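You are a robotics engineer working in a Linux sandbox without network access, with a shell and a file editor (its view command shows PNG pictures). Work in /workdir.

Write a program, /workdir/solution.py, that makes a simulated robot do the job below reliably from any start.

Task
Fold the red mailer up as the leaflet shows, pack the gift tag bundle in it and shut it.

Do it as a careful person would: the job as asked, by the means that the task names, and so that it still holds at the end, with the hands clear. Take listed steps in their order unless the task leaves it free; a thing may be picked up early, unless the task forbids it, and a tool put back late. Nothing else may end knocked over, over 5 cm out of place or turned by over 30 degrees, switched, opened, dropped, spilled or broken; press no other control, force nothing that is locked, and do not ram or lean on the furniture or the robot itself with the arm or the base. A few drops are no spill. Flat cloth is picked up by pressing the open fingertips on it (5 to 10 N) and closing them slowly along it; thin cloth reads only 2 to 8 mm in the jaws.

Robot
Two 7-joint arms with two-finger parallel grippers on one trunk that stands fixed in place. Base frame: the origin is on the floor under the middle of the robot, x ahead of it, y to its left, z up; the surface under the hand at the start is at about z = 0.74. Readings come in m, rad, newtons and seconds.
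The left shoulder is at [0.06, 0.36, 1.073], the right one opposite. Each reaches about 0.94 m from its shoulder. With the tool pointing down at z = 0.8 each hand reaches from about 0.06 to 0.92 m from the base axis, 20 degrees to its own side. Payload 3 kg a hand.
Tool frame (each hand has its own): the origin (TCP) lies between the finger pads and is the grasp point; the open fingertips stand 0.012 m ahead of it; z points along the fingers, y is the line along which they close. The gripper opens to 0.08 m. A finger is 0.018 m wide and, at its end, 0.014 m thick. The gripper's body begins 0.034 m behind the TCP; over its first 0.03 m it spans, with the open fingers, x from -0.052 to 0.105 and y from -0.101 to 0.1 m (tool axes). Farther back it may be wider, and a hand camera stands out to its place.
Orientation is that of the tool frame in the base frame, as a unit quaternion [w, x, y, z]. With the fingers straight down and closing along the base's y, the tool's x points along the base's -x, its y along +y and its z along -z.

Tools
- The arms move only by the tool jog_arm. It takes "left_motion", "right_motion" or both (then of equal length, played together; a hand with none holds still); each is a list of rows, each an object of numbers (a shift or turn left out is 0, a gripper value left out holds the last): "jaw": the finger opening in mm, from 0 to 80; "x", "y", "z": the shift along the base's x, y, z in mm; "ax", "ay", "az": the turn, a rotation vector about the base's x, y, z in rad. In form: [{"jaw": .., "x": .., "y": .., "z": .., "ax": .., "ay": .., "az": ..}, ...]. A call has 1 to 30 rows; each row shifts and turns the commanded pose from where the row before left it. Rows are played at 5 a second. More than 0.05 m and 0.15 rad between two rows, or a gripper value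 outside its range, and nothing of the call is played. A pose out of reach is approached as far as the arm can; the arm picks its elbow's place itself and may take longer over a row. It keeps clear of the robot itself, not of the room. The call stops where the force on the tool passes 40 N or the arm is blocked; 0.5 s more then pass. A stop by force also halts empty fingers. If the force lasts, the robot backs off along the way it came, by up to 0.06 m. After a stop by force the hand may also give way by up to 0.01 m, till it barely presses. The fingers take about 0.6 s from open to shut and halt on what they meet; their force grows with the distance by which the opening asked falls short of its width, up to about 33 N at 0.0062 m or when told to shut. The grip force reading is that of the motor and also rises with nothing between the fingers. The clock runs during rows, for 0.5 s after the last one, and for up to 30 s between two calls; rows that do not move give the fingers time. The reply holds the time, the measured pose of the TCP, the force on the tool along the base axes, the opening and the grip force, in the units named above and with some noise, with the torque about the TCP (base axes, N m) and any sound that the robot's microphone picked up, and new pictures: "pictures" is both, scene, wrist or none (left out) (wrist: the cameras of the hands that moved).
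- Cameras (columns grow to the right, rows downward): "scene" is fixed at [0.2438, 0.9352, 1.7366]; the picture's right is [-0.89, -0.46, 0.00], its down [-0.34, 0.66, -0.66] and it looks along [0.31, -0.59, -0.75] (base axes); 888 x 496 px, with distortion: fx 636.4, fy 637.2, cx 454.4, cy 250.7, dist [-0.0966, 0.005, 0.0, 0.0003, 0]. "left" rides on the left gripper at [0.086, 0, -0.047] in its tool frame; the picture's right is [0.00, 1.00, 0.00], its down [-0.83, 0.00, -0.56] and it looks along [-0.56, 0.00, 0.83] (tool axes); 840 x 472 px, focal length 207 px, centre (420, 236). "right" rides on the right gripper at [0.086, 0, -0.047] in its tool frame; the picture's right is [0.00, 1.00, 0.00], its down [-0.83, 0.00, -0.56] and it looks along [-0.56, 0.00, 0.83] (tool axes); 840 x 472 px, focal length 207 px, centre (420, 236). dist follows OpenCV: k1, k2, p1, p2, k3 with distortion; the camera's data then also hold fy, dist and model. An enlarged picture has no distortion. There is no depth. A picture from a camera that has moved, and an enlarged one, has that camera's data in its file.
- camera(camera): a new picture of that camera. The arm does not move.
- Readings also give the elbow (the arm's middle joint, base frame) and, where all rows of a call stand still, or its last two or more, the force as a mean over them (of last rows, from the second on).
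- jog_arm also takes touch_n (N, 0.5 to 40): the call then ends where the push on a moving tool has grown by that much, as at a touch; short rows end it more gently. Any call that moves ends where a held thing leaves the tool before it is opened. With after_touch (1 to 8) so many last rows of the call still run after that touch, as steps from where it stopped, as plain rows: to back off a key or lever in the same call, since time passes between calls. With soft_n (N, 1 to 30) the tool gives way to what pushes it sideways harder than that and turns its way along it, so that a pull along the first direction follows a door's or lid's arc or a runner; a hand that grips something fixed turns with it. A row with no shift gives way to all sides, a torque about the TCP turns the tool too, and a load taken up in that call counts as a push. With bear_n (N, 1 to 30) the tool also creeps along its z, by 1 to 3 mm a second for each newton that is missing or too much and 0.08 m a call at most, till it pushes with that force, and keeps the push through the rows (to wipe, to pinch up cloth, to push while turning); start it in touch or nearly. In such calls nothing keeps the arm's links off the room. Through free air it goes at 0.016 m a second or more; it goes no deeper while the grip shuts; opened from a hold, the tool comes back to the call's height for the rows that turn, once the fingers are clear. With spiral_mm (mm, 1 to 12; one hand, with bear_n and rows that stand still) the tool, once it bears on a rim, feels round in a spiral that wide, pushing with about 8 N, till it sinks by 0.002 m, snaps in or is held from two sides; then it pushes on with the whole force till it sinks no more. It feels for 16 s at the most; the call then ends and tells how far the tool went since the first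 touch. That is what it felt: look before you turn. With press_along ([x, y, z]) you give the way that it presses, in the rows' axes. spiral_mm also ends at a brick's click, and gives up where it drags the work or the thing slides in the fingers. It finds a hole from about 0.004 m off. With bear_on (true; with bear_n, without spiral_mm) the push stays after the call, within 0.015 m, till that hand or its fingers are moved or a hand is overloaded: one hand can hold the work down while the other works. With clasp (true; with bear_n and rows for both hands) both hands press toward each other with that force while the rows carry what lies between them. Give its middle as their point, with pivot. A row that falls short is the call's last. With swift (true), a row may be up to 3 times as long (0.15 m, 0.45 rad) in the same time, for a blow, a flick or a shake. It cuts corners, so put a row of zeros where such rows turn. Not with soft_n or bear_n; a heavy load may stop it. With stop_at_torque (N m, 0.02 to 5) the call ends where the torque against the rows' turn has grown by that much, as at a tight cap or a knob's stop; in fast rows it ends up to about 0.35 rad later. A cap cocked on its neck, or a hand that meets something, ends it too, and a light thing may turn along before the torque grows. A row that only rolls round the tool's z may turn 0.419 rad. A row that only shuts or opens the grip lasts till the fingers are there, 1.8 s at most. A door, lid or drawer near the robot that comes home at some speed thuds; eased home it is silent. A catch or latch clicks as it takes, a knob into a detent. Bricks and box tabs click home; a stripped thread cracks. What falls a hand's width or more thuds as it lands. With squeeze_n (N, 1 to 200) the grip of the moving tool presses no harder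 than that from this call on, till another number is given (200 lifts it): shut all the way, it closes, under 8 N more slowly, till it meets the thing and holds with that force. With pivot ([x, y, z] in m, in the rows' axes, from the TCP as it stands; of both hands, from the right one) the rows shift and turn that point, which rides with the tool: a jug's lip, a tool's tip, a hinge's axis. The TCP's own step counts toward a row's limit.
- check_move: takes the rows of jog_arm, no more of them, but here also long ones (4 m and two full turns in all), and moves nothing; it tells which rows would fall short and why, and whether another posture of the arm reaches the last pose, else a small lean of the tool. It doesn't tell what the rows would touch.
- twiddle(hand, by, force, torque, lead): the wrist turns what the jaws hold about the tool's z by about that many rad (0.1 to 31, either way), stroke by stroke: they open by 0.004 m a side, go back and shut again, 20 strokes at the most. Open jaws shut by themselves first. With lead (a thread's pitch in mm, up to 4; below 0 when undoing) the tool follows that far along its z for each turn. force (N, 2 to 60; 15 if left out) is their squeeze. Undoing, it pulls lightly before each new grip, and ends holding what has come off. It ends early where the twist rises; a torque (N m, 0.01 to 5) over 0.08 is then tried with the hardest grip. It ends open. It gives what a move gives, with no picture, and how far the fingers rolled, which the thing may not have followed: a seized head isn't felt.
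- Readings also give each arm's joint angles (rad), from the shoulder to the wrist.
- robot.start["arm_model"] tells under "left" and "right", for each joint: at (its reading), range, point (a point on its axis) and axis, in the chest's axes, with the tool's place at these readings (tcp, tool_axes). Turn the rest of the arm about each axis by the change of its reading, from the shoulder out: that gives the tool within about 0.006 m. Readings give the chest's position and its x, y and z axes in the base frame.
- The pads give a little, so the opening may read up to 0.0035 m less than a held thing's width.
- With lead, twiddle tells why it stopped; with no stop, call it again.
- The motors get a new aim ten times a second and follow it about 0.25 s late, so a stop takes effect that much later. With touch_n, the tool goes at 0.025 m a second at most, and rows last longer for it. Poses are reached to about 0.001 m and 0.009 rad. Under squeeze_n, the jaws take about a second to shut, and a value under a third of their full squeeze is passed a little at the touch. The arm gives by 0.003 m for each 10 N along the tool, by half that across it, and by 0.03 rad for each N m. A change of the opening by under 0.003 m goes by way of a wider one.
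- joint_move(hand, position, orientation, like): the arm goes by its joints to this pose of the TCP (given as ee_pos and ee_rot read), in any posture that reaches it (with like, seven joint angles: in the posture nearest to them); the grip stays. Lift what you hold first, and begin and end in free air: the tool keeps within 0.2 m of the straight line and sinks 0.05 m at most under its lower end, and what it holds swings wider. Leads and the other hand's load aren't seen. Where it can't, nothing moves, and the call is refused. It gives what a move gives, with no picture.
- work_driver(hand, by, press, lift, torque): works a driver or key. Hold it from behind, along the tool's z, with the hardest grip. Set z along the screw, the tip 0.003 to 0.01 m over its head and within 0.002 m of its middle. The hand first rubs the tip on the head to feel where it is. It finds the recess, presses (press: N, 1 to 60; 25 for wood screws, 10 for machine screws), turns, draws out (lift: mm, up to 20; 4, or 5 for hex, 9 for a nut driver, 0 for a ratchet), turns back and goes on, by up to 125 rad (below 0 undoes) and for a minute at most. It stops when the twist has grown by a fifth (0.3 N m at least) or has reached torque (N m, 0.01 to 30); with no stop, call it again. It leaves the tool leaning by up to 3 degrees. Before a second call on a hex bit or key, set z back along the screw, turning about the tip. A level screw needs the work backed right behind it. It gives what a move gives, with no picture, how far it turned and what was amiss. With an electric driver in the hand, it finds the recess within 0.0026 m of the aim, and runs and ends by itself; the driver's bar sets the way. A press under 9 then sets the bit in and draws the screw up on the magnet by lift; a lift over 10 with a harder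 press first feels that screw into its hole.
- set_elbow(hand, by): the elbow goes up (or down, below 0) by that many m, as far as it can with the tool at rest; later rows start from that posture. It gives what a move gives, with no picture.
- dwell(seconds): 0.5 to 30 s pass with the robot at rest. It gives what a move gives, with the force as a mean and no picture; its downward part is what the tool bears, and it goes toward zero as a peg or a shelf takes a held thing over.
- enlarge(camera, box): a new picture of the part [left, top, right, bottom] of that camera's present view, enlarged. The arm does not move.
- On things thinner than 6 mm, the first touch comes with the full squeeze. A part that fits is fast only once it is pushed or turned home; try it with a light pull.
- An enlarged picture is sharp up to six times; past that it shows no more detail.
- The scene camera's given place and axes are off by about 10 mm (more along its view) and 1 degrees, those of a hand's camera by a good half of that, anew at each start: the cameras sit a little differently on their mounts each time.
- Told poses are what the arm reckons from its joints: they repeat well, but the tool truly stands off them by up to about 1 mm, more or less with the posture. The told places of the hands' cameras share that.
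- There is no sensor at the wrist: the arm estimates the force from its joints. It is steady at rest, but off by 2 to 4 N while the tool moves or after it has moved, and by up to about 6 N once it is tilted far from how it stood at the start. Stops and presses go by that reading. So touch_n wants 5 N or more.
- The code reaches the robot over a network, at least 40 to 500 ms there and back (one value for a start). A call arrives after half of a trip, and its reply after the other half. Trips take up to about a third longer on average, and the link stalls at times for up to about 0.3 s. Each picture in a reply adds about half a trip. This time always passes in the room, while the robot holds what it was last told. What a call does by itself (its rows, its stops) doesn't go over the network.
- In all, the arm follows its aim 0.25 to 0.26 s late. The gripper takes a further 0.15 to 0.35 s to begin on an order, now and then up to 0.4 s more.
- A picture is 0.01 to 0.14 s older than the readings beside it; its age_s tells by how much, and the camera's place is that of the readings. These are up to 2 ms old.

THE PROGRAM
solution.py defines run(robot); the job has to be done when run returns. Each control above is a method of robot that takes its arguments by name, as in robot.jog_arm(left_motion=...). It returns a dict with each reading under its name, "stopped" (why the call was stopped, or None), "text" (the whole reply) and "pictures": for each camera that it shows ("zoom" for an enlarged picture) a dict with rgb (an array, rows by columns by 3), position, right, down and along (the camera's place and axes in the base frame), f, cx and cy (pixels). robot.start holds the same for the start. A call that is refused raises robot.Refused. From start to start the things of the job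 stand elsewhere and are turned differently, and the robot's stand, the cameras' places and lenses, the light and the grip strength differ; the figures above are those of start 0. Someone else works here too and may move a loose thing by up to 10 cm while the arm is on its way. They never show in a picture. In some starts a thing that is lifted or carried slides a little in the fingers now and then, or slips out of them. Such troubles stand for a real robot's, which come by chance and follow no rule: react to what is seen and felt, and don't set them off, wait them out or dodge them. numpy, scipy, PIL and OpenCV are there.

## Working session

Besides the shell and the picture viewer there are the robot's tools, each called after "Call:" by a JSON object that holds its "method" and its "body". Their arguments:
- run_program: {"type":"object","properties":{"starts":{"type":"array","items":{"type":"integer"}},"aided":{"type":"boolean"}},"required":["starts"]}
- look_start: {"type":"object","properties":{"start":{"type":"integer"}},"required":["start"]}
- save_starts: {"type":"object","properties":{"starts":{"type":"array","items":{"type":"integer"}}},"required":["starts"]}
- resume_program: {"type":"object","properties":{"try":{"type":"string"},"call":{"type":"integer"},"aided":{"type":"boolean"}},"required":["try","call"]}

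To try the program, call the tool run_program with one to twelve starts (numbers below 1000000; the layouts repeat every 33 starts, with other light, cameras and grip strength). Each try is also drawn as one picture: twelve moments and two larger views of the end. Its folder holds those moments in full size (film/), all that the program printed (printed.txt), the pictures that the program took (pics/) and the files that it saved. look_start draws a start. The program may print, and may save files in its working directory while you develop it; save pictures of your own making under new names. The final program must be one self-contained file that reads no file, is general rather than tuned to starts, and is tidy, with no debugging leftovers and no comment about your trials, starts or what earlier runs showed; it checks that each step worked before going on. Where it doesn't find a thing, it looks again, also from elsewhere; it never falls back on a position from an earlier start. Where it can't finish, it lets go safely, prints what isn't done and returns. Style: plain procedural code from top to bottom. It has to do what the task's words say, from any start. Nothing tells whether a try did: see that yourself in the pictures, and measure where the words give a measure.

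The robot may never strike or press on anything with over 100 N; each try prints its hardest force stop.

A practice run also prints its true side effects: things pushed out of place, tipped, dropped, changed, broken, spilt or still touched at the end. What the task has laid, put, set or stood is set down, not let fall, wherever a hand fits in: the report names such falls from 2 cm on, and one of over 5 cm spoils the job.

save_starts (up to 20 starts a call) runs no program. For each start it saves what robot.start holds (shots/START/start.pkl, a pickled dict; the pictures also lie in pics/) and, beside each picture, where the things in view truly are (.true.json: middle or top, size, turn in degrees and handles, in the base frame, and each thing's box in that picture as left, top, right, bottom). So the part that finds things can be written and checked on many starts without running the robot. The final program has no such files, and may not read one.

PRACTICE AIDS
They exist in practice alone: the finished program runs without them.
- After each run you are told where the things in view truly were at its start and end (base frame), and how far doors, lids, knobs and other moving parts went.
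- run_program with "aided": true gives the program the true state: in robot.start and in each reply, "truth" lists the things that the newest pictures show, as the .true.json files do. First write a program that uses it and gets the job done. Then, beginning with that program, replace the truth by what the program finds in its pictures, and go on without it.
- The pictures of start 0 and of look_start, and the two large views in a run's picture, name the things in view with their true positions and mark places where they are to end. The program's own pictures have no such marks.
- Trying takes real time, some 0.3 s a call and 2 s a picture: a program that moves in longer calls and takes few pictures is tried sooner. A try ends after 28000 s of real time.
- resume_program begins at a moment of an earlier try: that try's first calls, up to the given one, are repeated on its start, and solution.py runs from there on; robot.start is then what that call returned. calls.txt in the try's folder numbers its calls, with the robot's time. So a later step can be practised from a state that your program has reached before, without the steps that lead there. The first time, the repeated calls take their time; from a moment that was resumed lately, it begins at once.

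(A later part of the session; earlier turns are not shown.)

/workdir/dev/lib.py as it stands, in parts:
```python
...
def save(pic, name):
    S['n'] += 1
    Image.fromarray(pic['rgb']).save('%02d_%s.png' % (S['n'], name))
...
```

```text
truly, parts that move: red mailer left back ear turns from 90 (shut) to 0 (open) degrees: 0 at the start, -27.5 to 149.4 on the way, 89.5 at the end; red mailer left lid wing turns from 90 (shut) to 0 (open) degrees: 0 at the start, 0 to 172 on the way, 100.5 at the end; red mailer left outer wall turns from 90 (shut) to 0 (open) degrees: -0 at the start, -0 to 90.6 on the way, 89.5 at the end; red mailer left wall top turns from 90 (shut) to 0 (open) degrees: 0 at the start, 0 to 88.3 on the way, 87.5 at the end; red mailer left inner wall turns from 90 (shut) to 0 (open) degrees: 0 at the start, 0 to 116.6 on the way, 91.7 at the end; red mailer back wall turns from 90 (shut) to 0 (open) degrees: -0 at the start, -0.1 to 152.9 on the way, 90.8 at the end; red mailer lid turns from 90 (shut) to 0 (open) degrees: -0 at the start, -32.8 to 91.5 on the way, 91.5 at the end; red mailer left front ear turns from 90 (shut) to 0 (open) degrees: -0 at the start, -71.6 to 163.4 on the way, 89.5 at the end
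The mailer is folded, packed and shut.

start 115: the program ran to its end; ended at 719 s after 296 calls; force stops 0; side effects: none; picture: runs/074_start115/film.png
truly, at the start (base frame, m): red mailer middle [0.598, 0.052, 0.741], turned -79.0 degrees; gift tag bundle middle [0.737, -0.147, 0.751], turned 112.0 degrees; red mailer inside top [0.602, 0.052, 0.742], turned -79.0 degrees; red mailer right inner wall middle [0.63, -0.11, 0.741], turned to 0.0 degrees (shut 90.0, open 0.0); red mailer right wall top middle [0.624, -0.084, 0.741], turned to 0.0 degrees (shut 90.0, open 0.0); red mailer left inner wall middle [0.567, 0.214, 0.741], turned to 0.0 degrees (shut 90.0, open 0.0); red mailer right outer wall middle [0.619, -0.057, 0.741], turned to -0.0 degrees (shut 90.0, open 0.0); red mailer left wall top middle [0.572, 0.187, 0.741], turned to 0.0 degrees (shut 90.0, open 0.0); red mailer left back ear middle [0.653, 0.171, 0.741], turned to 0.0 degrees (shut 90.0, open 0.0); red mailer right front ear middle [0.543, -0.068, 0.741], turned to -0.0 degrees (shut 90.0, open 0.0); red mailer left outer wall middle [0.577, 0.161, 0.741], turned to -0.0 degrees (shut 90.0, open 0.0); red mailer left lid wing middle [0.735, 0.176, 0.741], turned to 0.0 degrees (shut 90.0, open 0.0); red mailer right back ear middle [0.694, -0.038, 0.741], turned to 0.0 degrees (shut 90.0, open 0.0); reindeer hind leg middle [0.702, -0.54, 0.754], turned -90.0 degrees; red mailer left front ear middle [0.502, 0.142, 0.741], turned to -0.0 degrees (shut 90.0, open 0.0); red mailer back wall middle [0.675, 0.067, 0.741], turned to -0.0 degrees (shut 90.0, open 0.0)
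truly, at the end (base frame, m): red mailer middle [0.661, 0.009, 0.741], turned 0.0 degrees; gift tag bundle middle [0.661, 0.012, 0.753], turned -89.0 degrees; red mailer inside top [0.661, 0.013, 0.742], turned 0.0 degrees; reindeer hind leg middle [0.702, -0.54, 0.754], turned -90.0 degrees; lamp post middle [0.617, 0.805, 0.778], turned -90.0 degrees; brush tree middle [0.712, 0.785, 0.78], turned -90.0 degrees; red mailer front wall middle [0.661, -0.045, 0.766], turned to 89.5 degrees (shut 90.0, open 0.0); reindeer foreleg middle [0.702, -0.597, 0.754], turned -90.0 degrees; red mailer tuck flap middle [0.661, -0.043, 0.765], turned to 88.2 degrees (shut 90.0, open 0.0); red mailer left front ear middle [0.577, -0.022, 0.765], turned to 89.5 degrees (shut 90.0, open 0.0); brush tree middle [0.797, 0.775, 0.78], turned -90.0 degrees; ribbed rest middle [0.702, -0.625, 0.746], turned 0.0 degrees; red mailer lid middle [0.661, 0.009, 0.789], turned to 91.3 degrees (shut 90.0, open 0.0); red mailer left wall top middle [0.577, 0.009, 0.791], turned to 89.2 degrees (shut 90.0, open 0.0); red mailer right front ear middle [0.744, -0.022, 0.765], turned to 89.5 degrees (shut 90.0, open 0.0); red mailer left lid wing middle [0.587, 0.008, 0.771], turned to 100.8 degrees (shut 90.0, open 0.0)
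truly, parts that move: red mailer right inner wall turns from 90 (shut) to 0 (open) degrees: 0 at the start, 0 to 107.5 on the way, 91.4 at the end; red mailer right wall top turns from 90 (shut) to 0 (open) degrees: 0 at the start, 0 to 100.5 on the way, 87.8 at the end; red mailer left inner wall turns from 90 (shut) to 0 (open) degrees: 0 at the start, 0 to 103.3 on the way, 90 at the end; red mailer right outer wall turns from 90 (shut) to 0 (open) degrees: -0 at the start, -0 to 90.3 on the way, 89.5 at the end; red mailer left wall top turns from 90 (shut) to 0 (open) degrees: 0 at the start, 0 to 101.4 on the way, 89.2 at the end; red mailer left back ear turns from 90 (shut) to 0 (open) degrees: 0 at the start, -24.5 to 149.6 on the way, 89.5 at the end; red mailer right front ear turns from 90 (shut) to 0 (open) degrees: -0 at the start, -61.7 to 159.9 on the way, 89.5 at the end; red mailer left outer wall turns from 90 (shut) to 0 (open) degrees: -0 at the start, -0 to 90.4 on the way, 89.5 at the end
The mailer is folded, packed and shut.

start 116: the program ran to its end; ended at 744 s after 320 calls; force stops 0; side effects: none; picture: runs/074_start116/film.png
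truly, at the start (base frame, m): red mailer middle [0.654, 0.069, 0.741], turned -44.0 degrees; gift tag bundle middle [0.831, -0.132, 0.751], turned -99.0 degrees; red mailer inside top [0.657, 0.072, 0.742], turned -44.0 degrees; red mailer left inner wall middle [0.535, 0.183, 0.741], turned to 0.0 degrees (shut 90.0, open 0.0); red mailer left wall top middle [0.554, 0.165, 0.741], turned to 0.0 degrees (shut 90.0, open 0.0); red mailer left outer wall middle [0.574, 0.146, 0.741], turned to -0.0 degrees (shut 90.0, open 0.0); red mailer left back ear middle [0.631, 0.198, 0.741], turned to 0.0 degrees (shut 90.0, open 0.0); red mailer left front ear middle [0.524, 0.087, 0.741], turned to -0.0 degrees (shut 90.0, open 0.0); red mailer right front ear middle [0.677, -0.061, 0.741], turned to -0.0 degrees (shut 90.0, open 0.0); red mailer left lid wing middle [0.695, 0.249, 0.741], turned to 0.0 degrees (shut 90.0, open 0.0); red mailer front wall middle [0.6, 0.012, 0.741], turned to 0.0 degrees (shut 90.0, open 0.0); red mailer back wall middle [0.709, 0.125, 0.741], turned to -0.0 degrees (shut 90.0, open 0.0); red mailer right outer wall middle [0.734, -0.008, 0.741], turned to -0.0 degrees (shut 90.0, open 0.0); red mailer right wall top middle [0.754, -0.027, 0.741], turned to 0.0 degrees (shut 90.0, open 0.0); red mailer lid middle [0.762, 0.181, 0.741], turned to -0.0 degrees (shut 90.0, open 0.0); red mailer right inner wall middle [0.773, -0.046, 0.741], turned to 0.0 degrees (shut 90.0, open 0.0)
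truly, at the end (base frame, m): red mailer middle [0.612, 0.013, 0.741], turned 0.0 degrees; gift tag bundle middle [0.613, 0.014, 0.753], turned -91.0 degrees; red mailer inside top [0.612, 0.017, 0.742], turned 0.0 degrees; reindeer hind leg middle [0.652, -0.54, 0.754], turned -90.0 degrees; brush tree middle [0.662, 0.785, 0.78], turned -90.0 degrees; reindeer foreleg middle [0.652, -0.597, 0.754], turned -90.0 degrees; red mailer front wall middle [0.612, -0.041, 0.766], turned to 89.2 degrees (shut 90.0, open 0.0); lamp post middle [0.567, 0.805, 0.778], turned -90.0 degrees; red mailer tuck flap middle [0.613, -0.039, 0.765], turned to 88.5 degrees (shut 90.0, open 0.0); brush tree middle [0.747, 0.775, 0.78], turned -90.0 degrees; ribbed rest middle [0.652, -0.625, 0.746], turned 0.0 degrees; red mailer right front ear middle [0.696, -0.018, 0.765], turned to 89.5 degrees (shut 90.0, open 0.0); red mailer left front ear middle [0.529, -0.018, 0.765], turned to 89.5 degrees (shut 90.0, open 0.0); red mailer lid middle [0.612, 0.013, 0.789], turned to 91.0 degrees (shut 90.0, open 0.0); reindeer hind leg middle [0.652, -0.654, 0.754], turned -90.0 degrees; red mailer right wall top middle [0.696, 0.013, 0.791], turned to 88.0 degrees (shut 90.0, open 0.0)
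truly, parts that move: red mailer left inner wall turns from 90 (shut) to 0 (open) degrees: 0 at the start, 0 to 104.3 on the way, 91 at the end; red mailer left wall top turns from 90 (shut) to 0 (open) degrees: 0 at the start, 0 to 91.8 on the way, 88.2 at the end; red mailer left outer wall turns from 90 (shut) to 0 (open) degrees: -0 at the start, -0 to 90.5 on the way, 89.5 at the end; red mailer left back ear turns from 90 (shut) to 0 (open) degrees: 0 at the start, -28 to 150.5 on the way, 89.5 at the end; red mailer left front ear turns from 90 (shut) to 0 (open) degrees: -0 at the start, -71.5 to 160.5 on the way, 89.5 at the end; red mailer right front ear turns from 90 (shut) to 0 (open) degrees: -0 at the start, -70.1 to 160 on the way, 89.5 at the end; red mailer left lid wing turns from 90 (shut) to 0 (open) degrees: 0 at the start, 0 to 172 on the way, 100.7 at the end; red mailer front wall turns from 90 (shut) to 0 (open) degrees: 0 at the start, 0 to 161.2 on the way, 89.2 at the end
The mailer is folded, packed and shut.

start 117: the program ran to its end; ended at 756 s after 339 calls; force stops 1, the hardest at 40 N; side effects: none; picture: runs/074_start117/film.png
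truly, at the start (base frame, m): red mailer middle [0.67, 0.179, 0.741], turned -34.0 degrees; gift tag bundle middle [0.847, -0.064, 0.751], turned -34.0 degrees; red mailer inside top [0.672, 0.183, 0.742], turned -34.0 degrees; red mailer left inner wall middle [0.533, 0.272, 0.741], turned to 0.0 degrees (shut 90.0, open 0.0); red mailer left wall top middle [0.556, 0.257, 0.741], turned to 0.0 degrees (shut 90.0, open 0.0); red mailer left outer wall middle [0.578, 0.242, 0.741], turned to -0.0 degrees (shut 90.0, open 0.0); red mailer left front ear middle [0.538, 0.176, 0.741], turned to -0.0 degrees (shut 90.0, open 0.0); red mailer left back ear middle [0.625, 0.303, 0.741], turned to 0.0 degrees (shut 90.0, open 0.0); red mailer front wall middle [0.626, 0.115, 0.741], turned to 0.0 degrees (shut 90.0, open 0.0); red mailer left lid wing middle [0.68, 0.364, 0.741], turned to 0.0 degrees (shut 90.0, open 0.0); red mailer back wall middle [0.714, 0.244, 0.741], turned to -0.0 degrees (shut 90.0, open 0.0); red mailer right front ear middle [0.715, 0.056, 0.741], turned to -0.0 degrees (shut 90.0, open 0.0); red mailer lid middle [0.758, 0.308, 0.741], turned to -0.0 degrees (shut 90.0, open 0.0); red mailer right outer wall middle [0.762, 0.117, 0.741], turned to -0.0 degrees (shut 90.0, open 0.0); red mailer right back ear middle [0.801, 0.183, 0.741], turned to 0.0 degrees (shut 90.0, open 0.0); red mailer tuck flap middle [0.8, 0.369, 0.741], turned to -0.0 degrees (shut 90.0, open 0.0)
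truly, at the end (base frame, m): red mailer middle [0.665, 0.01, 0.741], turned 0.0 degrees; gift tag bundle middle [0.664, 0.01, 0.753], turned 90.0 degrees; red mailer inside top [0.665, 0.014, 0.742], turned 0.0 degrees; reindeer hind leg middle [0.702, -0.49, 0.754], turned -90.0 degrees; reindeer foreleg middle [0.702, -0.547, 0.754], turned -90.0 degrees; ribbed rest middle [0.702, -0.575, 0.746], turned 0.0 degrees; red mailer front wall middle [0.664, -0.044, 0.766], turned to 89.9 degrees (shut 90.0, open 0.0); reindeer hind leg middle [0.702, -0.604, 0.754], turned -90.0 degrees; red mailer tuck flap middle [0.665, -0.042, 0.765], turned to 87.7 degrees (shut 90.0, open 0.0); red mailer left front ear middle [0.581, -0.02, 0.764], turned to 89.5 degrees (shut 90.0, open 0.0); red mailer lid middle [0.665, 0.01, 0.789], turned to 91.7 degrees (shut 90.0, open 0.0); red mailer left wall top middle [0.581, 0.01, 0.791], turned to 87.0 degrees (shut 90.0, open 0.0); brush tree middle [0.712, 0.835, 0.78], turned -90.0 degrees; red mailer right front ear middle [0.748, -0.021, 0.764], turned to 89.5 degrees (shut 90.0, open 0.0); lamp post middle [0.617, 0.855, 0.778], turned -90.0 degrees; red mailer left lid wing middle [0.59, 0.009, 0.771], turned to 100.1 degrees (shut 90.0, open 0.0)
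truly, parts that move: red mailer left inner wall turns from 90 (shut) to 0 (open) degrees: 0 at the start, 0 to 119.2 on the way, 92.1 at the end; red mailer left wall top turns from 90 (shut) to 0 (open) degrees: 0 at the start, 0 to 88.3 on the way, 87 at the end; red mailer left outer wall turns from 90 (shut) to 0 (open) degrees: -0 at the start, -0 to 90.5 on the way, 89.5 at the end; red mailer left front ear turns from 90 (shut) to 0 (open) degrees: -0 at the start, -71.6 to 156.9 on the way, 89.5 at the end; red mailer left back ear turns from 90 (shut) to 0 (open) degrees: 0 at the start, -21.7 to 148.8 on the way, 89.5 at the end; red mailer front wall turns from 90 (shut) to 0 (open) degrees: 0 at the start, -0.1 to 161.1 on the way, 89.9 at the end; red mailer left lid wing turns from 90 (shut) to 0 (open) degrees: 0 at the start, 0 to 172 on the way, 100.1 at the end; red mailer back wall turns from 90 (shut) to 0 (open) degrees: -0 at the start, -0 to 150.1 on the way, 90.6 at the end
The mailer is folded, packed and shut.

start 118: the program ran to its end; ended at 703 s after 315 calls; force stops 0; side effects: none; picture: runs/074_start118/film.png
truly, at the start (base frame, m): red mailer middle [0.594, 0.008, 0.741], turned -14.0 degrees; gift tag bundle middle [0.626, -0.174, 0.751], turned -8.0 degrees; red mailer inside top [0.595, 0.012, 0.742], turned -14.0 degrees; red mailer left front ear middle [0.472, -0.04, 0.741], turned to -0.0 degrees (shut 90.0, open 0.0); red mailer tuck flap middle [0.652, 0.231, 0.741], turned to -0.0 degrees (shut 90.0, open 0.0); red mailer front wall middle [0.575, -0.068, 0.741], turned to 0.0 degrees (shut 90.0, open 0.0); red mailer lid middle [0.633, 0.159, 0.741], turned to -0.0 degrees (shut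 90.0, open 0.0); red mailer left lid wing middle [0.541, 0.184, 0.741], turned to 0.0 degrees (shut 90.0, open 0.0); red mailer right lid wing middle [0.726, 0.137, 0.741], turned to 0.0 degrees (shut 90.0, open 0.0); red mailer back wall middle [0.614, 0.084, 0.741], turned to -0.0 degrees (shut 90.0, open 0.0); red mailer right front ear middle [0.678, -0.093, 0.741], turned to -0.0 degrees (shut 90.0, open 0.0); red mailer left back ear middle [0.51, 0.109, 0.741], turned to 0.0 degrees (shut 90.0, open 0.0); red mailer right back ear middle [0.717, 0.056, 0.741], turned to 0.0 degrees (shut 90.0, open 0.0); red mailer left outer wall middle [0.487, 0.035, 0.741], turned to -0.0 degrees (shut 90.0, open 0.0); red mailer left wall top middle [0.46, 0.042, 0.741], turned to 0.0 degrees (shut 90.0, open 0.0); red mailer left inner wall middle [0.434, 0.049, 0.741], turned to 0.0 degrees (shut 90.0, open 0.0)
truly, at the end (base frame, m): red mailer middle [0.56, 0.009, 0.741], turned -1.0 degrees; gift tag bundle middle [0.56, 0.011, 0.753], turned 90.0 degrees; red mailer inside top [0.56, 0.013, 0.742], turned -1.0 degrees; brush tree middle [0.612, 0.685, 0.78], turned -90.0 degrees; brush tree middle [0.697, 0.675, 0.78], turned -90.0 degrees; lamp post middle [0.517, 0.705, 0.778], turned -90.0 degrees; red mailer front wall middle [0.56, -0.044, 0.766], turned to 89.6 degrees (shut 90.0, open 0.0); red mailer tuck flap middle [0.56, -0.042, 0.765], turned to 88.1 degrees (shut 90.0, open 0.0); little snowman middle [0.497, 0.795, 0.77], turned -90.0 degrees; red mailer right front ear middle [0.644, -0.022, 0.765], turned to 89.5 degrees (shut 90.0, open 0.0); red mailer right wall top middle [0.644, 0.008, 0.791], turned to 88.6 degrees (shut 90.0, open 0.0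); red mailer lid middle [0.56, 0.01, 0.789], turned to 91.4 degrees (shut 90.0, open 0.0); red mailer right lid wing middle [0.635, 0.008, 0.771], turned to 99.7 degrees (shut 90.0, open 0.0); red mailer right inner wall middle [0.641, 0.008, 0.767], turned to 90.6 degrees (shut 90.0, open 0.0); red mailer right outer wall middle [0.646, 0.008, 0.766], turned to 89.5 degrees (shut 90.0, open 0.0); red mailer left front ear middle [0.476, -0.02, 0.765], turned to 89.5 degrees (shut 90.0, open 0.0)
truly, parts that move: red mailer left front ear turns from 90 (shut) to 0 (open) degrees: -0 at the start, -71.8 to 156.7 on the way, 89.5 at the end; red mailer tuck flap turns from 90 (shut) to 0 (open) degrees: -0 at the start, -0.6 to 115.2 on the way, 88.1 at the end; red mailer front wall turns from 90 (shut) to 0 (open) degrees: 0 at the start, 0 to 161.3 on the way, 89.6 at the end; red mailer lid turns from 90 (shut) to 0 (open) degrees: -0 at the start, -36.2 to 91.4 on the way, 91.4 at the end; red mailer left lid wing turns from 90 (shut) to 0 (open) degrees: 0 at the start, 0 to 172 on the way, 102.7 at the end; red mailer right lid wing turns from 90 (shut) to 0 (open) degrees: 0 at the start, -1.4 to 172 on the way, 99.7 at the end; red mailer back wall turns from 90 (shut) to 0 (open) degrees: -0 at the start, -0.1 to 153.7 on the way, 90.9 at the end; red mailer right front ear turns from 90 (shut) to 0 (open) degrees: -0 at the start, -70.2 to 159.6 on the way, 89.5 at the end
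The mailer is folded, packed and shut.

start 119: the program ran to its end; ended at 736 s after 325 calls; force stops 1, the hardest at 40 N; side effects: none; picture: runs/074_start119/film.png
truly, at the start (base frame, m): red mailer middle [0.618, -0.087, 0.741], turned -16.0 degrees; gift tag bundle middle [0.629, -0.283, 0.751], turned -47.0 degrees; red mailer inside top [0.619, -0.083, 0.742], turned -16.0 degrees; red mailer left back ear middle [0.537, 0.017, 0.741], turned to 0.0 degrees (shut 90.0, open 0.0); red mailer left inner wall middle [0.459, -0.04, 0.741], turned to 0.0 degrees (shut 90.0, open 0.0); red mailer left lid wing middle [0.57, 0.092, 0.741], turned to 0.0 degrees (shut 90.0, open 0.0); red mailer left wall top middle [0.485, -0.048, 0.741], turned to 0.0 degrees (shut 90.0, open 0.0); red mailer left outer wall middle [0.511, -0.055, 0.741], turned to -0.0 degrees (shut 90.0, open 0.0); red mailer back wall middle [0.64, -0.011, 0.741], turned to -0.0 degrees (shut 90.0, open 0.0); red mailer lid middle [0.662, 0.063, 0.741], turned to -0.0 degrees (shut 90.0, open 0.0); red mailer left front ear middle [0.494, -0.131, 0.741], turned to -0.0 degrees (shut 90.0, open 0.0); red mailer tuck flap middle [0.683, 0.134, 0.741], turned to -0.0 degrees (shut 90.0, open 0.0); red mailer front wall middle [0.596, -0.162, 0.741], turned to 0.0 degrees (shut 90.0, open 0.0); reindeer hind leg middle [0.602, -0.59, 0.754], turned -90.0 degrees; red mailer right lid wing middle [0.754, 0.038, 0.741], turned to 0.0 degrees (shut 90.0, open 0.0); red mailer right back ear middle [0.742, -0.043, 0.741], turned to 0.0 degrees (shut 90.0, open 0.0)
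truly, at the end (base frame, m): red mailer middle [0.562, 0.015, 0.741], turned 0.0 degrees; gift tag bundle middle [0.569, 0.017, 0.753], turned 92.0 degrees; red mailer inside top [0.562, 0.019, 0.742], turned 0.0 degrees; brush tree middle [0.612, 0.735, 0.78], turned -90.0 degrees; brush tree middle [0.697, 0.725, 0.78], turned -90.0 degrees; lamp post middle [0.517, 0.755, 0.778], turned -90.0 degrees; reindeer hind leg middle [0.602, -0.59, 0.754], turned -90.0 degrees; red mailer front wall middle [0.562, -0.039, 0.766], turned to 89.5 degrees (shut 90.0, open 0.0); red mailer tuck flap middle [0.562, -0.037, 0.765], turned to 88.2 degrees (shut 90.0, open 0.0); red mailer right front ear middle [0.646, -0.017, 0.765], turned to 89.5 degrees (shut 90.0, open 0.0); reindeer foreleg middle [0.602, -0.647, 0.754], turned -90.0 degrees; red mailer right wall top middle [0.646, 0.014, 0.791], turned to 89.6 degrees (shut 90.0, open 0.0); red mailer lid middle [0.562, 0.015, 0.789], turned to 91.3 degrees (shut 90.0, open 0.0); red mailer right lid wing middle [0.637, 0.013, 0.771], turned to 99.2 degrees (shut 90.0, open 0.0); red mailer right inner wall middle [0.643, 0.014, 0.767], turned to 89.6 degrees (shut 90.0, open 0.0); red mailer right outer wall middle [0.648, 0.014, 0.766], turned to 89.5 degrees (shut 90.0, open 0.0)
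truly, parts that move: red mailer left back ear turns from 90 (shut) to 0 (open) degrees: 0 at the start, -27.3 to 147.2 on the way, 89.5 at the end; red mailer left inner wall turns from 90 (shut) to 0 (open) degrees: 0 at the start, 0 to 109 on the way, 92 at the end; red mailer left lid wing turns from 90 (shut) to 0 (open) degrees: 0 at the start, 0 to 172 on the way, 100.9 at the end; red mailer left wall top turns from 90 (shut) to 0 (open) degrees: 0 at the start, 0 to 88.7 on the way, 87.1 at the end; red mailer left outer wall turns from 90 (shut) to 0 (open) degrees: -0 at the start, -0 to 90.5 on the way, 89.5 at the end; red mailer back wall turns from 90 (shut) to 0 (open) degrees: -0 at the start, -0.2 to 151.8 on the way, 91 at the end; red mailer lid turns from 90 (shut) to 0 (open) degrees: -0 at the start, -32.1 to 91.3 on the way, 91.3 at the end; red mailer left front ear turns from 90 (shut) to 0 (open) degrees: -0 at the start, -56.8 to 166.7 on the way, 89.5 at the end
The mailer is folded, packed and shut.

start 120: the program ran to its end; ended at 726 s after 340 calls; force stops 0; side effects: none; picture: runs/074_start120/film.png
truly, at the start (base frame, m): red mailer middle [0.689, 0.185, 0.741], turned -30.0 degrees; gift tag bundle middle [0.765, -0.018, 0.751], turned 25.0 degrees; red mailer inside top [0.691, 0.188, 0.742], turned -30.0 degrees; red mailer left inner wall middle [0.545, 0.266, 0.741], turned to 0.0 degrees (shut 90.0, open 0.0); red mailer left wall top middle [0.569, 0.253, 0.741], turned to 0.0 degrees (shut 90.0, open 0.0); red mailer left back ear middle [0.634, 0.304, 0.741], turned to 0.0 degrees (shut 90.0, open 0.0); red mailer left outer wall middle [0.592, 0.24, 0.741], turned to -0.0 degrees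 (shut 90.0, open 0.0); red mailer left lid wing middle [0.684, 0.369, 0.741], turned to 0.0 degrees (shut 90.0, open 0.0); red mailer left front ear middle [0.558, 0.171, 0.741], turned to -0.0 degrees (shut 90.0, open 0.0); red mailer right front ear middle [0.743, 0.065, 0.741], turned to -0.0 degrees (shut 90.0, open 0.0); red mailer front wall middle [0.65, 0.117, 0.741], turned to 0.0 degrees (shut 90.0, open 0.0); red mailer back wall middle [0.728, 0.253, 0.741], turned to -0.0 degrees (shut 90.0, open 0.0); reindeer hind leg middle [0.652, -0.44, 0.754], turned -90.0 degrees; red mailer lid middle [0.766, 0.32, 0.741], turned to -0.0 degrees (shut 90.0, open 0.0); red mailer tuck flap middle [0.803, 0.384, 0.741], turned to -0.0 degrees (shut 90.0, open 0.0); red mailer right outer wall middle [0.785, 0.13, 0.741], turned to -0.0 degrees (shut 90.0, open 0.0)
truly, at the end (base frame, m): red mailer middle [0.611, 0.013, 0.741], turned 0.0 degrees; gift tag bundle middle [0.613, 0.019, 0.753], turned 90.0 degrees; red mailer inside top [0.611, 0.017, 0.742], turned 0.0 degrees; reindeer hind leg middle [0.652, -0.44, 0.754], turned -90.0 degrees; reindeer foreleg middle [0.652, -0.497, 0.754], turned -90.0 degrees; ribbed rest middle [0.652, -0.525, 0.746], turned 0.0 degrees; reindeer hind leg middle [0.652, -0.554, 0.754], turned -90.0 degrees; red mailer front wall middle [0.611, -0.04, 0.766], turned to 90.3 degrees (shut 90.0, open 0.0); red mailer tuck flap middle [0.611, -0.038, 0.765], turned to 87.2 degrees (shut 90.0, open 0.0); reindeer foreleg middle [0.652, -0.611, 0.754], turned -90.0 degrees; red mailer right front ear middle [0.695, -0.017, 0.764], turned to 89.5 degrees (shut 90.0, open 0.0); red mailer left front ear middle [0.528, -0.017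, 0.764], turned to 89.5 degrees (shut 90.0, open 0.0); red mailer lid middle [0.611, 0.014, 0.789], turned to 92.2 degrees (shut 90.0, open 0.0); red mailer right wall top middle [0.695, 0.013, 0.791], turned to 87.4 degrees (shut 90.0, open 0.0); red mailer left wall top middle [0.527, 0.013, 0.791], turned to 88.7 degrees (shut 90.0, open 0.0); red mailer right lid wing middle [0.686, 0.013, 0.771], turned to 98.5 degrees (shut 90.0, open 0.0)
truly, parts that move: red mailer left inner wall turns from 90 (shut) to 0 (open) degrees: 0 at the start, 0 to 103.8 on the way, 90.5 at the end; red mailer left wall top turns from 90 (shut) to 0 (open) degrees: 0 at the start, -0.1 to 89 on the way, 88.7 at the end; red mailer left back ear turns from 90 (shut) to 0 (open) degrees: 0 at the start, -27.5 to 150.6 on the way, 89.5 at the end; red mailer left outer wall turns from 90 (shut) to 0 (open) degrees: -0 at the start, -0 to 90.5 on the way, 89.5 at the end; red mailer left lid wing turns from 90 (shut) to 0 (open) degrees: 0 at the start, 0 to 172 on the way, 99.6 at the end; red mailer left front ear turns from 90 (shut) to 0 (open) degrees: -0 at the start, -67.7 to 160.8 on the way, 89.5 at the end; red mailer right front ear turns from 90 (shut) to 0 (open) degrees: -0 at the start, -67.7 to 161.4 on the way, 89.5 at the end; red mailer front wall turns from 90 (shut) to 0 (open) degrees: 0 at the start, -0.1 to 160.2 on the way, 90.3 at the end
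The mailer is folded, packed and shut.

start 121: the program ran to its end; ended at 750 s after 338 calls; force stops 0; side effects: none; picture: runs/074_start121/film.png
truly, at the start (base frame, m): red mailer middle [0.586, 0.066, 0.741], turned 68.0 degrees; gift tag bundle middle [0.73, -0.16, 0.751], turned -162.0 degrees; red mailer inside top [0.583, 0.068, 0.742], turned 68.0 degrees; red mailer right inner wall middle [0.648, 0.219, 0.741], turned to 0.0 degrees (shut 90.0, open 0.0); red mailer right back ear middle [0.555, 0.194, 0.741], turned to 0.0 degrees (shut 90.0, open 0.0); red mailer right wall top middle [0.638, 0.195, 0.741], turned to 0.0 degrees (shut 90.0, open 0.0); red mailer left inner wall middle [0.524, -0.087, 0.741], turned to 0.0 degrees (shut 90.0, open 0.0); red mailer right outer wall middle [0.628, 0.169, 0.741], turned to -0.0 degrees (shut 90.0, open 0.0); red mailer right lid wing middle [0.476, 0.215, 0.741], turned to 0.0 degrees (shut 90.0, open 0.0); red mailer left wall top middle [0.534, -0.062, 0.741], turned to 0.0 degrees (shut 90.0, open 0.0); red mailer left outer wall middle [0.545, -0.036, 0.741], turned to -0.0 degrees (shut 90.0, open 0.0); red mailer left front ear middle [0.618, -0.061, 0.741], turned to -0.0 degrees (shut 90.0, open 0.0); red mailer right front ear middle [0.698, 0.136, 0.741], turned to -0.0 degrees (shut 90.0, open 0.0); red mailer back wall middle [0.513, 0.096, 0.741], turned to -0.0 degrees (shut 90.0, open 0.0); red mailer left back ear middle [0.475, -0.003, 0.741], turned to 0.0 degrees (shut 90.0, open 0.0); red mailer lid middle [0.442, 0.125, 0.741], turned to -0.0 degrees (shut 90.0, open 0.0)
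truly, at the end (base frame, m): red mailer middle [0.559, 0.016, 0.741], turned -1.0 degrees; gift tag bundle middle [0.559, 0.019, 0.753], turned -90.0 degrees; red mailer inside top [0.559, 0.02, 0.742], turned -1.0 degrees; reindeer hind leg middle [0.602, -0.54, 0.754], turned -90.0 degrees; brush tree middle [0.612, 0.785, 0.78], turned -90.0 degrees; brush tree middle [0.697, 0.775, 0.78], turned -90.0 degrees; reindeer foreleg middle [0.602, -0.597, 0.754], turned -90.0 degrees; lamp post middle [0.517, 0.805, 0.778], turned -90.0 degrees; red mailer front wall middle [0.558, -0.038, 0.766], turned to 89.3 degrees (shut 90.0, open 0.0); red mailer tuck flap middle [0.558, -0.036, 0.765], turned to 88.3 degrees (shut 90.0, open 0.0); ribbed rest middle [0.602, -0.625, 0.746], turned 0.0 degrees; red mailer right front ear middle [0.642, -0.016, 0.765], turned to 89.5 degrees (shut 90.0, open 0.0); red mailer right wall top middle [0.643, 0.015, 0.791], turned to 87.7 degrees (shut 90.0, open 0.0); reindeer hind leg middle [0.602, -0.654, 0.754], turned -90.0 degrees; red mailer lid middle [0.559, 0.016, 0.789], turned to 91.2 degrees (shut 90.0, open 0.0); red mailer right lid wing middle [0.634, 0.014, 0.771], turned to 99.1 degrees (shut 90.0, open 0.0)
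truly, parts that move: red mailer right inner wall turns from 90 (shut) to 0 (open) degrees: 0 at the start, 0 to 108.8 on the way, 91.5 at the end; red mailer right back ear turns from 90 (shut) to 0 (open) degrees: 0 at the start, -10.5 to 150.4 on the way, 89.5 at the end; red mailer right wall top turns from 90 (shut) to 0 (open) degrees: 0 at the start, 0 to 94.6 on the way, 87.7 at the end; red mailer left inner wall turns from 90 (shut) to 0 (open) degrees: 0 at the start, 0 to 107.9 on the way, 91 at the end; red mailer right outer wall turns from 90 (shut) to 0 (open) degrees: -0 at the start, -0 to 90.5 on the way, 89.4 at the end; red mailer right lid wing turns from 90 (shut) to 0 (open) degrees: 0 at the start, -1.1 to 172 on the way, 99.1 at the end; red mailer left wall top turns from 90 (shut) to 0 (open) degrees: 0 at the start, 0 to 88.4 on the way, 88.1 at the end; red mailer left outer wall turns from 90 (shut) to 0 (open) degrees: -0 at the start, -0 to 90.5 on the way, 89.5 at the end
The mailer is folded, packed and shut.

start 122: the program ran to its end; ended at 772 s after 315 calls; force stops 0; side effects: none; picture: runs/074_start122/film.png
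truly, at the start (base frame, m): red mailer middle [0.644, -0.004, 0.741], turned -49.0 degrees; gift tag bundle middle [0.845, -0.224, 0.751], turned 98.0 degrees; red mailer inside top [0.647, -0.001, 0.742], turned -49.0 degrees; red mailer left inner wall middle [0.535, 0.121, 0.741], turned to 0.0 degrees (shut 90.0, open 0.0); red mailer left wall top middle [0.553, 0.101, 0.741], turned to 0.0 degrees (shut 90.0, open 0.0); red mailer left outer wall middle [0.571, 0.08, 0.741], turned to -0.0 degrees (shut 90.0, open 0.0); red mailer left back ear middle [0.632, 0.127, 0.741], turned to 0.0 degrees (shut 90.0, open 0.0); red mailer left front ear middle [0.516, 0.026, 0.741], turned to -0.0 degrees (shut 90.0, open 0.0); red mailer right front ear middle [0.656, -0.135, 0.741], turned to -0.0 degrees (shut 90.0, open 0.0); red mailer left lid wing middle [0.7, 0.172, 0.741], turned to 0.0 degrees (shut 90.0, open 0.0); red mailer front wall middle [0.585, -0.055, 0.741], turned to 0.0 degrees (shut 90.0, open 0.0); red mailer back wall middle [0.703, 0.048, 0.741], turned to -0.0 degrees (shut 90.0, open 0.0)
truly, at the end (base frame, m): red mailer middle [0.664, 0.014, 0.741], turned 0.0 degrees; gift tag bundle middle [0.663, 0.017, 0.753], turned -90.0 degrees; red mailer inside top [0.664, 0.018, 0.742], turned 0.0 degrees; reindeer hind leg middle [0.702, -0.54, 0.754], turned -90.0 degrees; lamp post middle [0.617, 0.805, 0.778], turned -90.0 degrees; reindeer foreleg middle [0.702, -0.597, 0.754], turned -90.0 degrees; brush tree middle [0.712, 0.785, 0.78], turned -90.0 degrees; red mailer front wall middle [0.664, -0.04, 0.766], turned to 89.3 degrees (shut 90.0, open 0.0); red mailer tuck flap middle [0.664, -0.038, 0.765], turned to 88.4 degrees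 (shut 90.0, open 0.0); brush tree middle [0.797, 0.775, 0.78], turned -90.0 degrees; ribbed rest middle [0.702, -0.625, 0.746], turned 0.0 degrees; red mailer left front ear middle [0.58, -0.017, 0.765], turned to 89.5 degrees (shut 90.0, open 0.0); red mailer lid middle [0.664, 0.014, 0.789], turned to 91.1 degrees (shut 90.0, open 0.0); red mailer left wall top middle [0.58, 0.013, 0.791], turned to 88.2 degrees (shut 90.0, open 0.0); reindeer hind leg middle [0.702, -0.654, 0.754], turned -90.0 degrees; red mailer right front ear middle [0.747, -0.016, 0.765], turned to 89.5 degrees (shut 90.0, open 0.0)
truly, parts that move: red mailer left inner wall turns from 90 (shut) to 0 (open) degrees: 0 at the start, 0 to 104.2 on the way, 90.9 at the end; red mailer left wall top turns from 90 (shut) to 0 (open) degrees: 0 at the start, 0 to 89.9 on the way, 88.2 at the end; red mailer left outer wall turns from 90 (shut) to 0 (open) degrees: -0 at the start, -0 to 90.5 on the way, 89.5 at the end; red mailer left back ear turns from 90 (shut) to 0 (open) degrees: 0 at the start, -24 to 150.3 on the way, 89.5 at the end; red mailer left front ear turns from 90 (shut) to 0 (open) degrees: -0 at the start, -72 to 158.9 on the way, 89.5 at the end; red mailer right front ear turns from 90 (shut) to 0 (open) degrees: -0 at the start, -70 to 161.1 on the way, 89.5 at the end; red mailer left lid wing turns from 90 (shut) to 0 (open) degrees: 0 at the start, 0 to 172 on the way, 100.4 at the end; red mailer front wall turns from 90 (shut) to 0 (open) degrees: 0 at the start, -0.4 to 161.3 on the way, 89.3 at the end
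The mailer is folded, packed and shut.

start 123: the program ran to its end; ended at 841 s after 363 calls; force stops 1, the hardest at 40 N; side effects: none; picture: runs/074_start123/film.png
truly, at the start (base frame, m): red mailer middle [0.675, 0.006, 0.741], turned 16.0 degrees; gift tag bundle middle [0.714, -0.203, 0.751], turned 148.0 degrees; red mailer inside top [0.674, 0.01, 0.742], turned 16.0 degrees; red mailer lid middle [0.632, 0.156, 0.741], turned to -0.0 degrees (shut 90.0, open 0.0); red mailer right lid wing middle [0.724, 0.185, 0.741], turned to 0.0 degrees (shut 90.0, open 0.0); red mailer tuck flap middle [0.612, 0.228, 0.741], turned to -0.0 degrees (shut 90.0, open 0.0); red mailer back wall middle [0.653, 0.082, 0.741], turned to -0.0 degrees (shut 90.0, open 0.0); red mailer right back ear middle [0.756, 0.11, 0.741], turned to 0.0 degrees (shut 90.0, open 0.0); red mailer left front ear middle [0.594, -0.097, 0.741], turned to -0.0 degrees (shut 90.0, open 0.0); red mailer left lid wing middle [0.539, 0.132, 0.741], turned to 0.0 degrees (shut 90.0, open 0.0); red mailer left inner wall middle [0.516, -0.039, 0.741], turned to 0.0 degrees (shut 90.0, open 0.0); red mailer left back ear middle [0.552, 0.051, 0.741], turned to 0.0 degrees (shut 90.0, open 0.0); red mailer left wall top middle [0.542, -0.032, 0.741], turned to 0.0 degrees (shut 90.0, open 0.0); red mailer right outer wall middle [0.782, 0.037, 0.741], turned to -0.0 degrees (shut 90.0, open 0.0); red mailer left outer wall middle [0.569, -0.024, 0.741], turned to -0.0 degrees (shut 90.0, open 0.0); red mailer right wall top middle [0.808, 0.045, 0.741], turned to 0.0 degrees (shut 90.0, open 0.0)
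truly, at the end (base frame, m): red mailer middle [0.615, 0.012, 0.741], turned -1.0 degrees; gift tag bundle middle [0.616, 0.012, 0.753], turned -91.0 degrees; red mailer inside top [0.615, 0.016, 0.742], turned -1.0 degrees; brush tree middle [0.662, 0.685, 0.78], turned -90.0 degrees; lamp post middle [0.567, 0.705, 0.778], turned -90.0 degrees; brush tree middle [0.747, 0.675, 0.78], turned -90.0 degrees; little snowman middle [0.547, 0.795, 0.77], turned -90.0 degrees; red mailer front wall middle [0.614, -0.042, 0.766], turned to 89.4 degrees (shut 90.0, open 0.0); red mailer tuck flap middle [0.614, -0.04, 0.765], turned to 88.2 degrees (shut 90.0, open 0.0); reindeer hind leg middle [0.652, -0.64, 0.754], turned -90.0 degrees; red mailer right front ear middle [0.698, -0.02, 0.765], turned to 89.5 degrees (shut 90.0, open 0.0); red mailer left front ear middle [0.531, -0.017, 0.765], turned to 89.5 degrees (shut 90.0, open 0.0); red mailer lid middle [0.615, 0.012, 0.789], turned to 91.2 degrees (shut 90.0, open 0.0); red mailer right wall top middle [0.699, 0.01, 0.791], turned to 87.7 degrees (shut 90.0, open 0.0); red mailer right lid wing middle [0.689, 0.009, 0.771], turned to 102.4 degrees (shut 90.0, open 0.0); red mailer left wall top middle [0.531, 0.013, 0.791], turned to 86.9 degrees (shut 90.0, open 0.0)
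truly, parts that move: red mailer lid turns from 90 (shut) to 0 (open) degrees: -0 at the start, -35.8 to 91.2 on the way, 91.2 at the end; red mailer right lid wing turns from 90 (shut) to 0 (open) degrees: 0 at the start, -1.1 to 172 on the way, 102.4 at the end; red mailer tuck flap turns from 90 (shut) to 0 (open) degrees: -0 at the start, -0.5 to 115.2 on the way, 88.2 at the end; red mailer back wall turns from 90 (shut) to 0 (open) degrees: -0 at the start, -0.1 to 151.8 on the way, 91 at the end; red mailer right back ear turns from 90 (shut) to 0 (open) degrees: 0 at the start, -9.7 to 151.9 on the way, 89.5 at the end; red mailer left front ear turns from 90 (shut) to 0 (open) degrees: -0 at the start, -72.4 to 159.2 on the way, 89.5 at the end; red mailer left lid wing turns from 90 (shut) to 0 (open) degrees: 0 at the start, 0 to 172 on the way, 100.8 at the end; red mailer left inner wall turns from 90 (shut) to 0 (open) degrees: 0 at the start, 0 to 105.6 on the way, 92.3 at the end
The mailer is folded, packed and shut.
```

```bash
cd /workdir; cp solution.py dev/solution_074.py; rm -rf dev/src_074; cp -r src dev/src_074; python - <<'EOF'
import glob
from PIL import Image, ImageDraw
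ims = []
for d in sorted(glob.glob('runs/074_start*')):
    f = sorted(glob.glob(d + '/pics/*_right.png'))[-2]
    im = Image.open(f).convert('RGB').crop((280, 70, 560, 290)).resize((420, 330)); ImageDraw.Draw(im).text((4, 4), d[-8:], fill='yellow'); ims.append(im)
m = Image.new('RGB', (420 * 4, 330 * 3))
for i, im in enumerate(ims): m.paste(im, (420 * (i % 4), 330 * (i // 4)))
m.save('/tmp/m.png')
EOF
```

```text
(no output)
```

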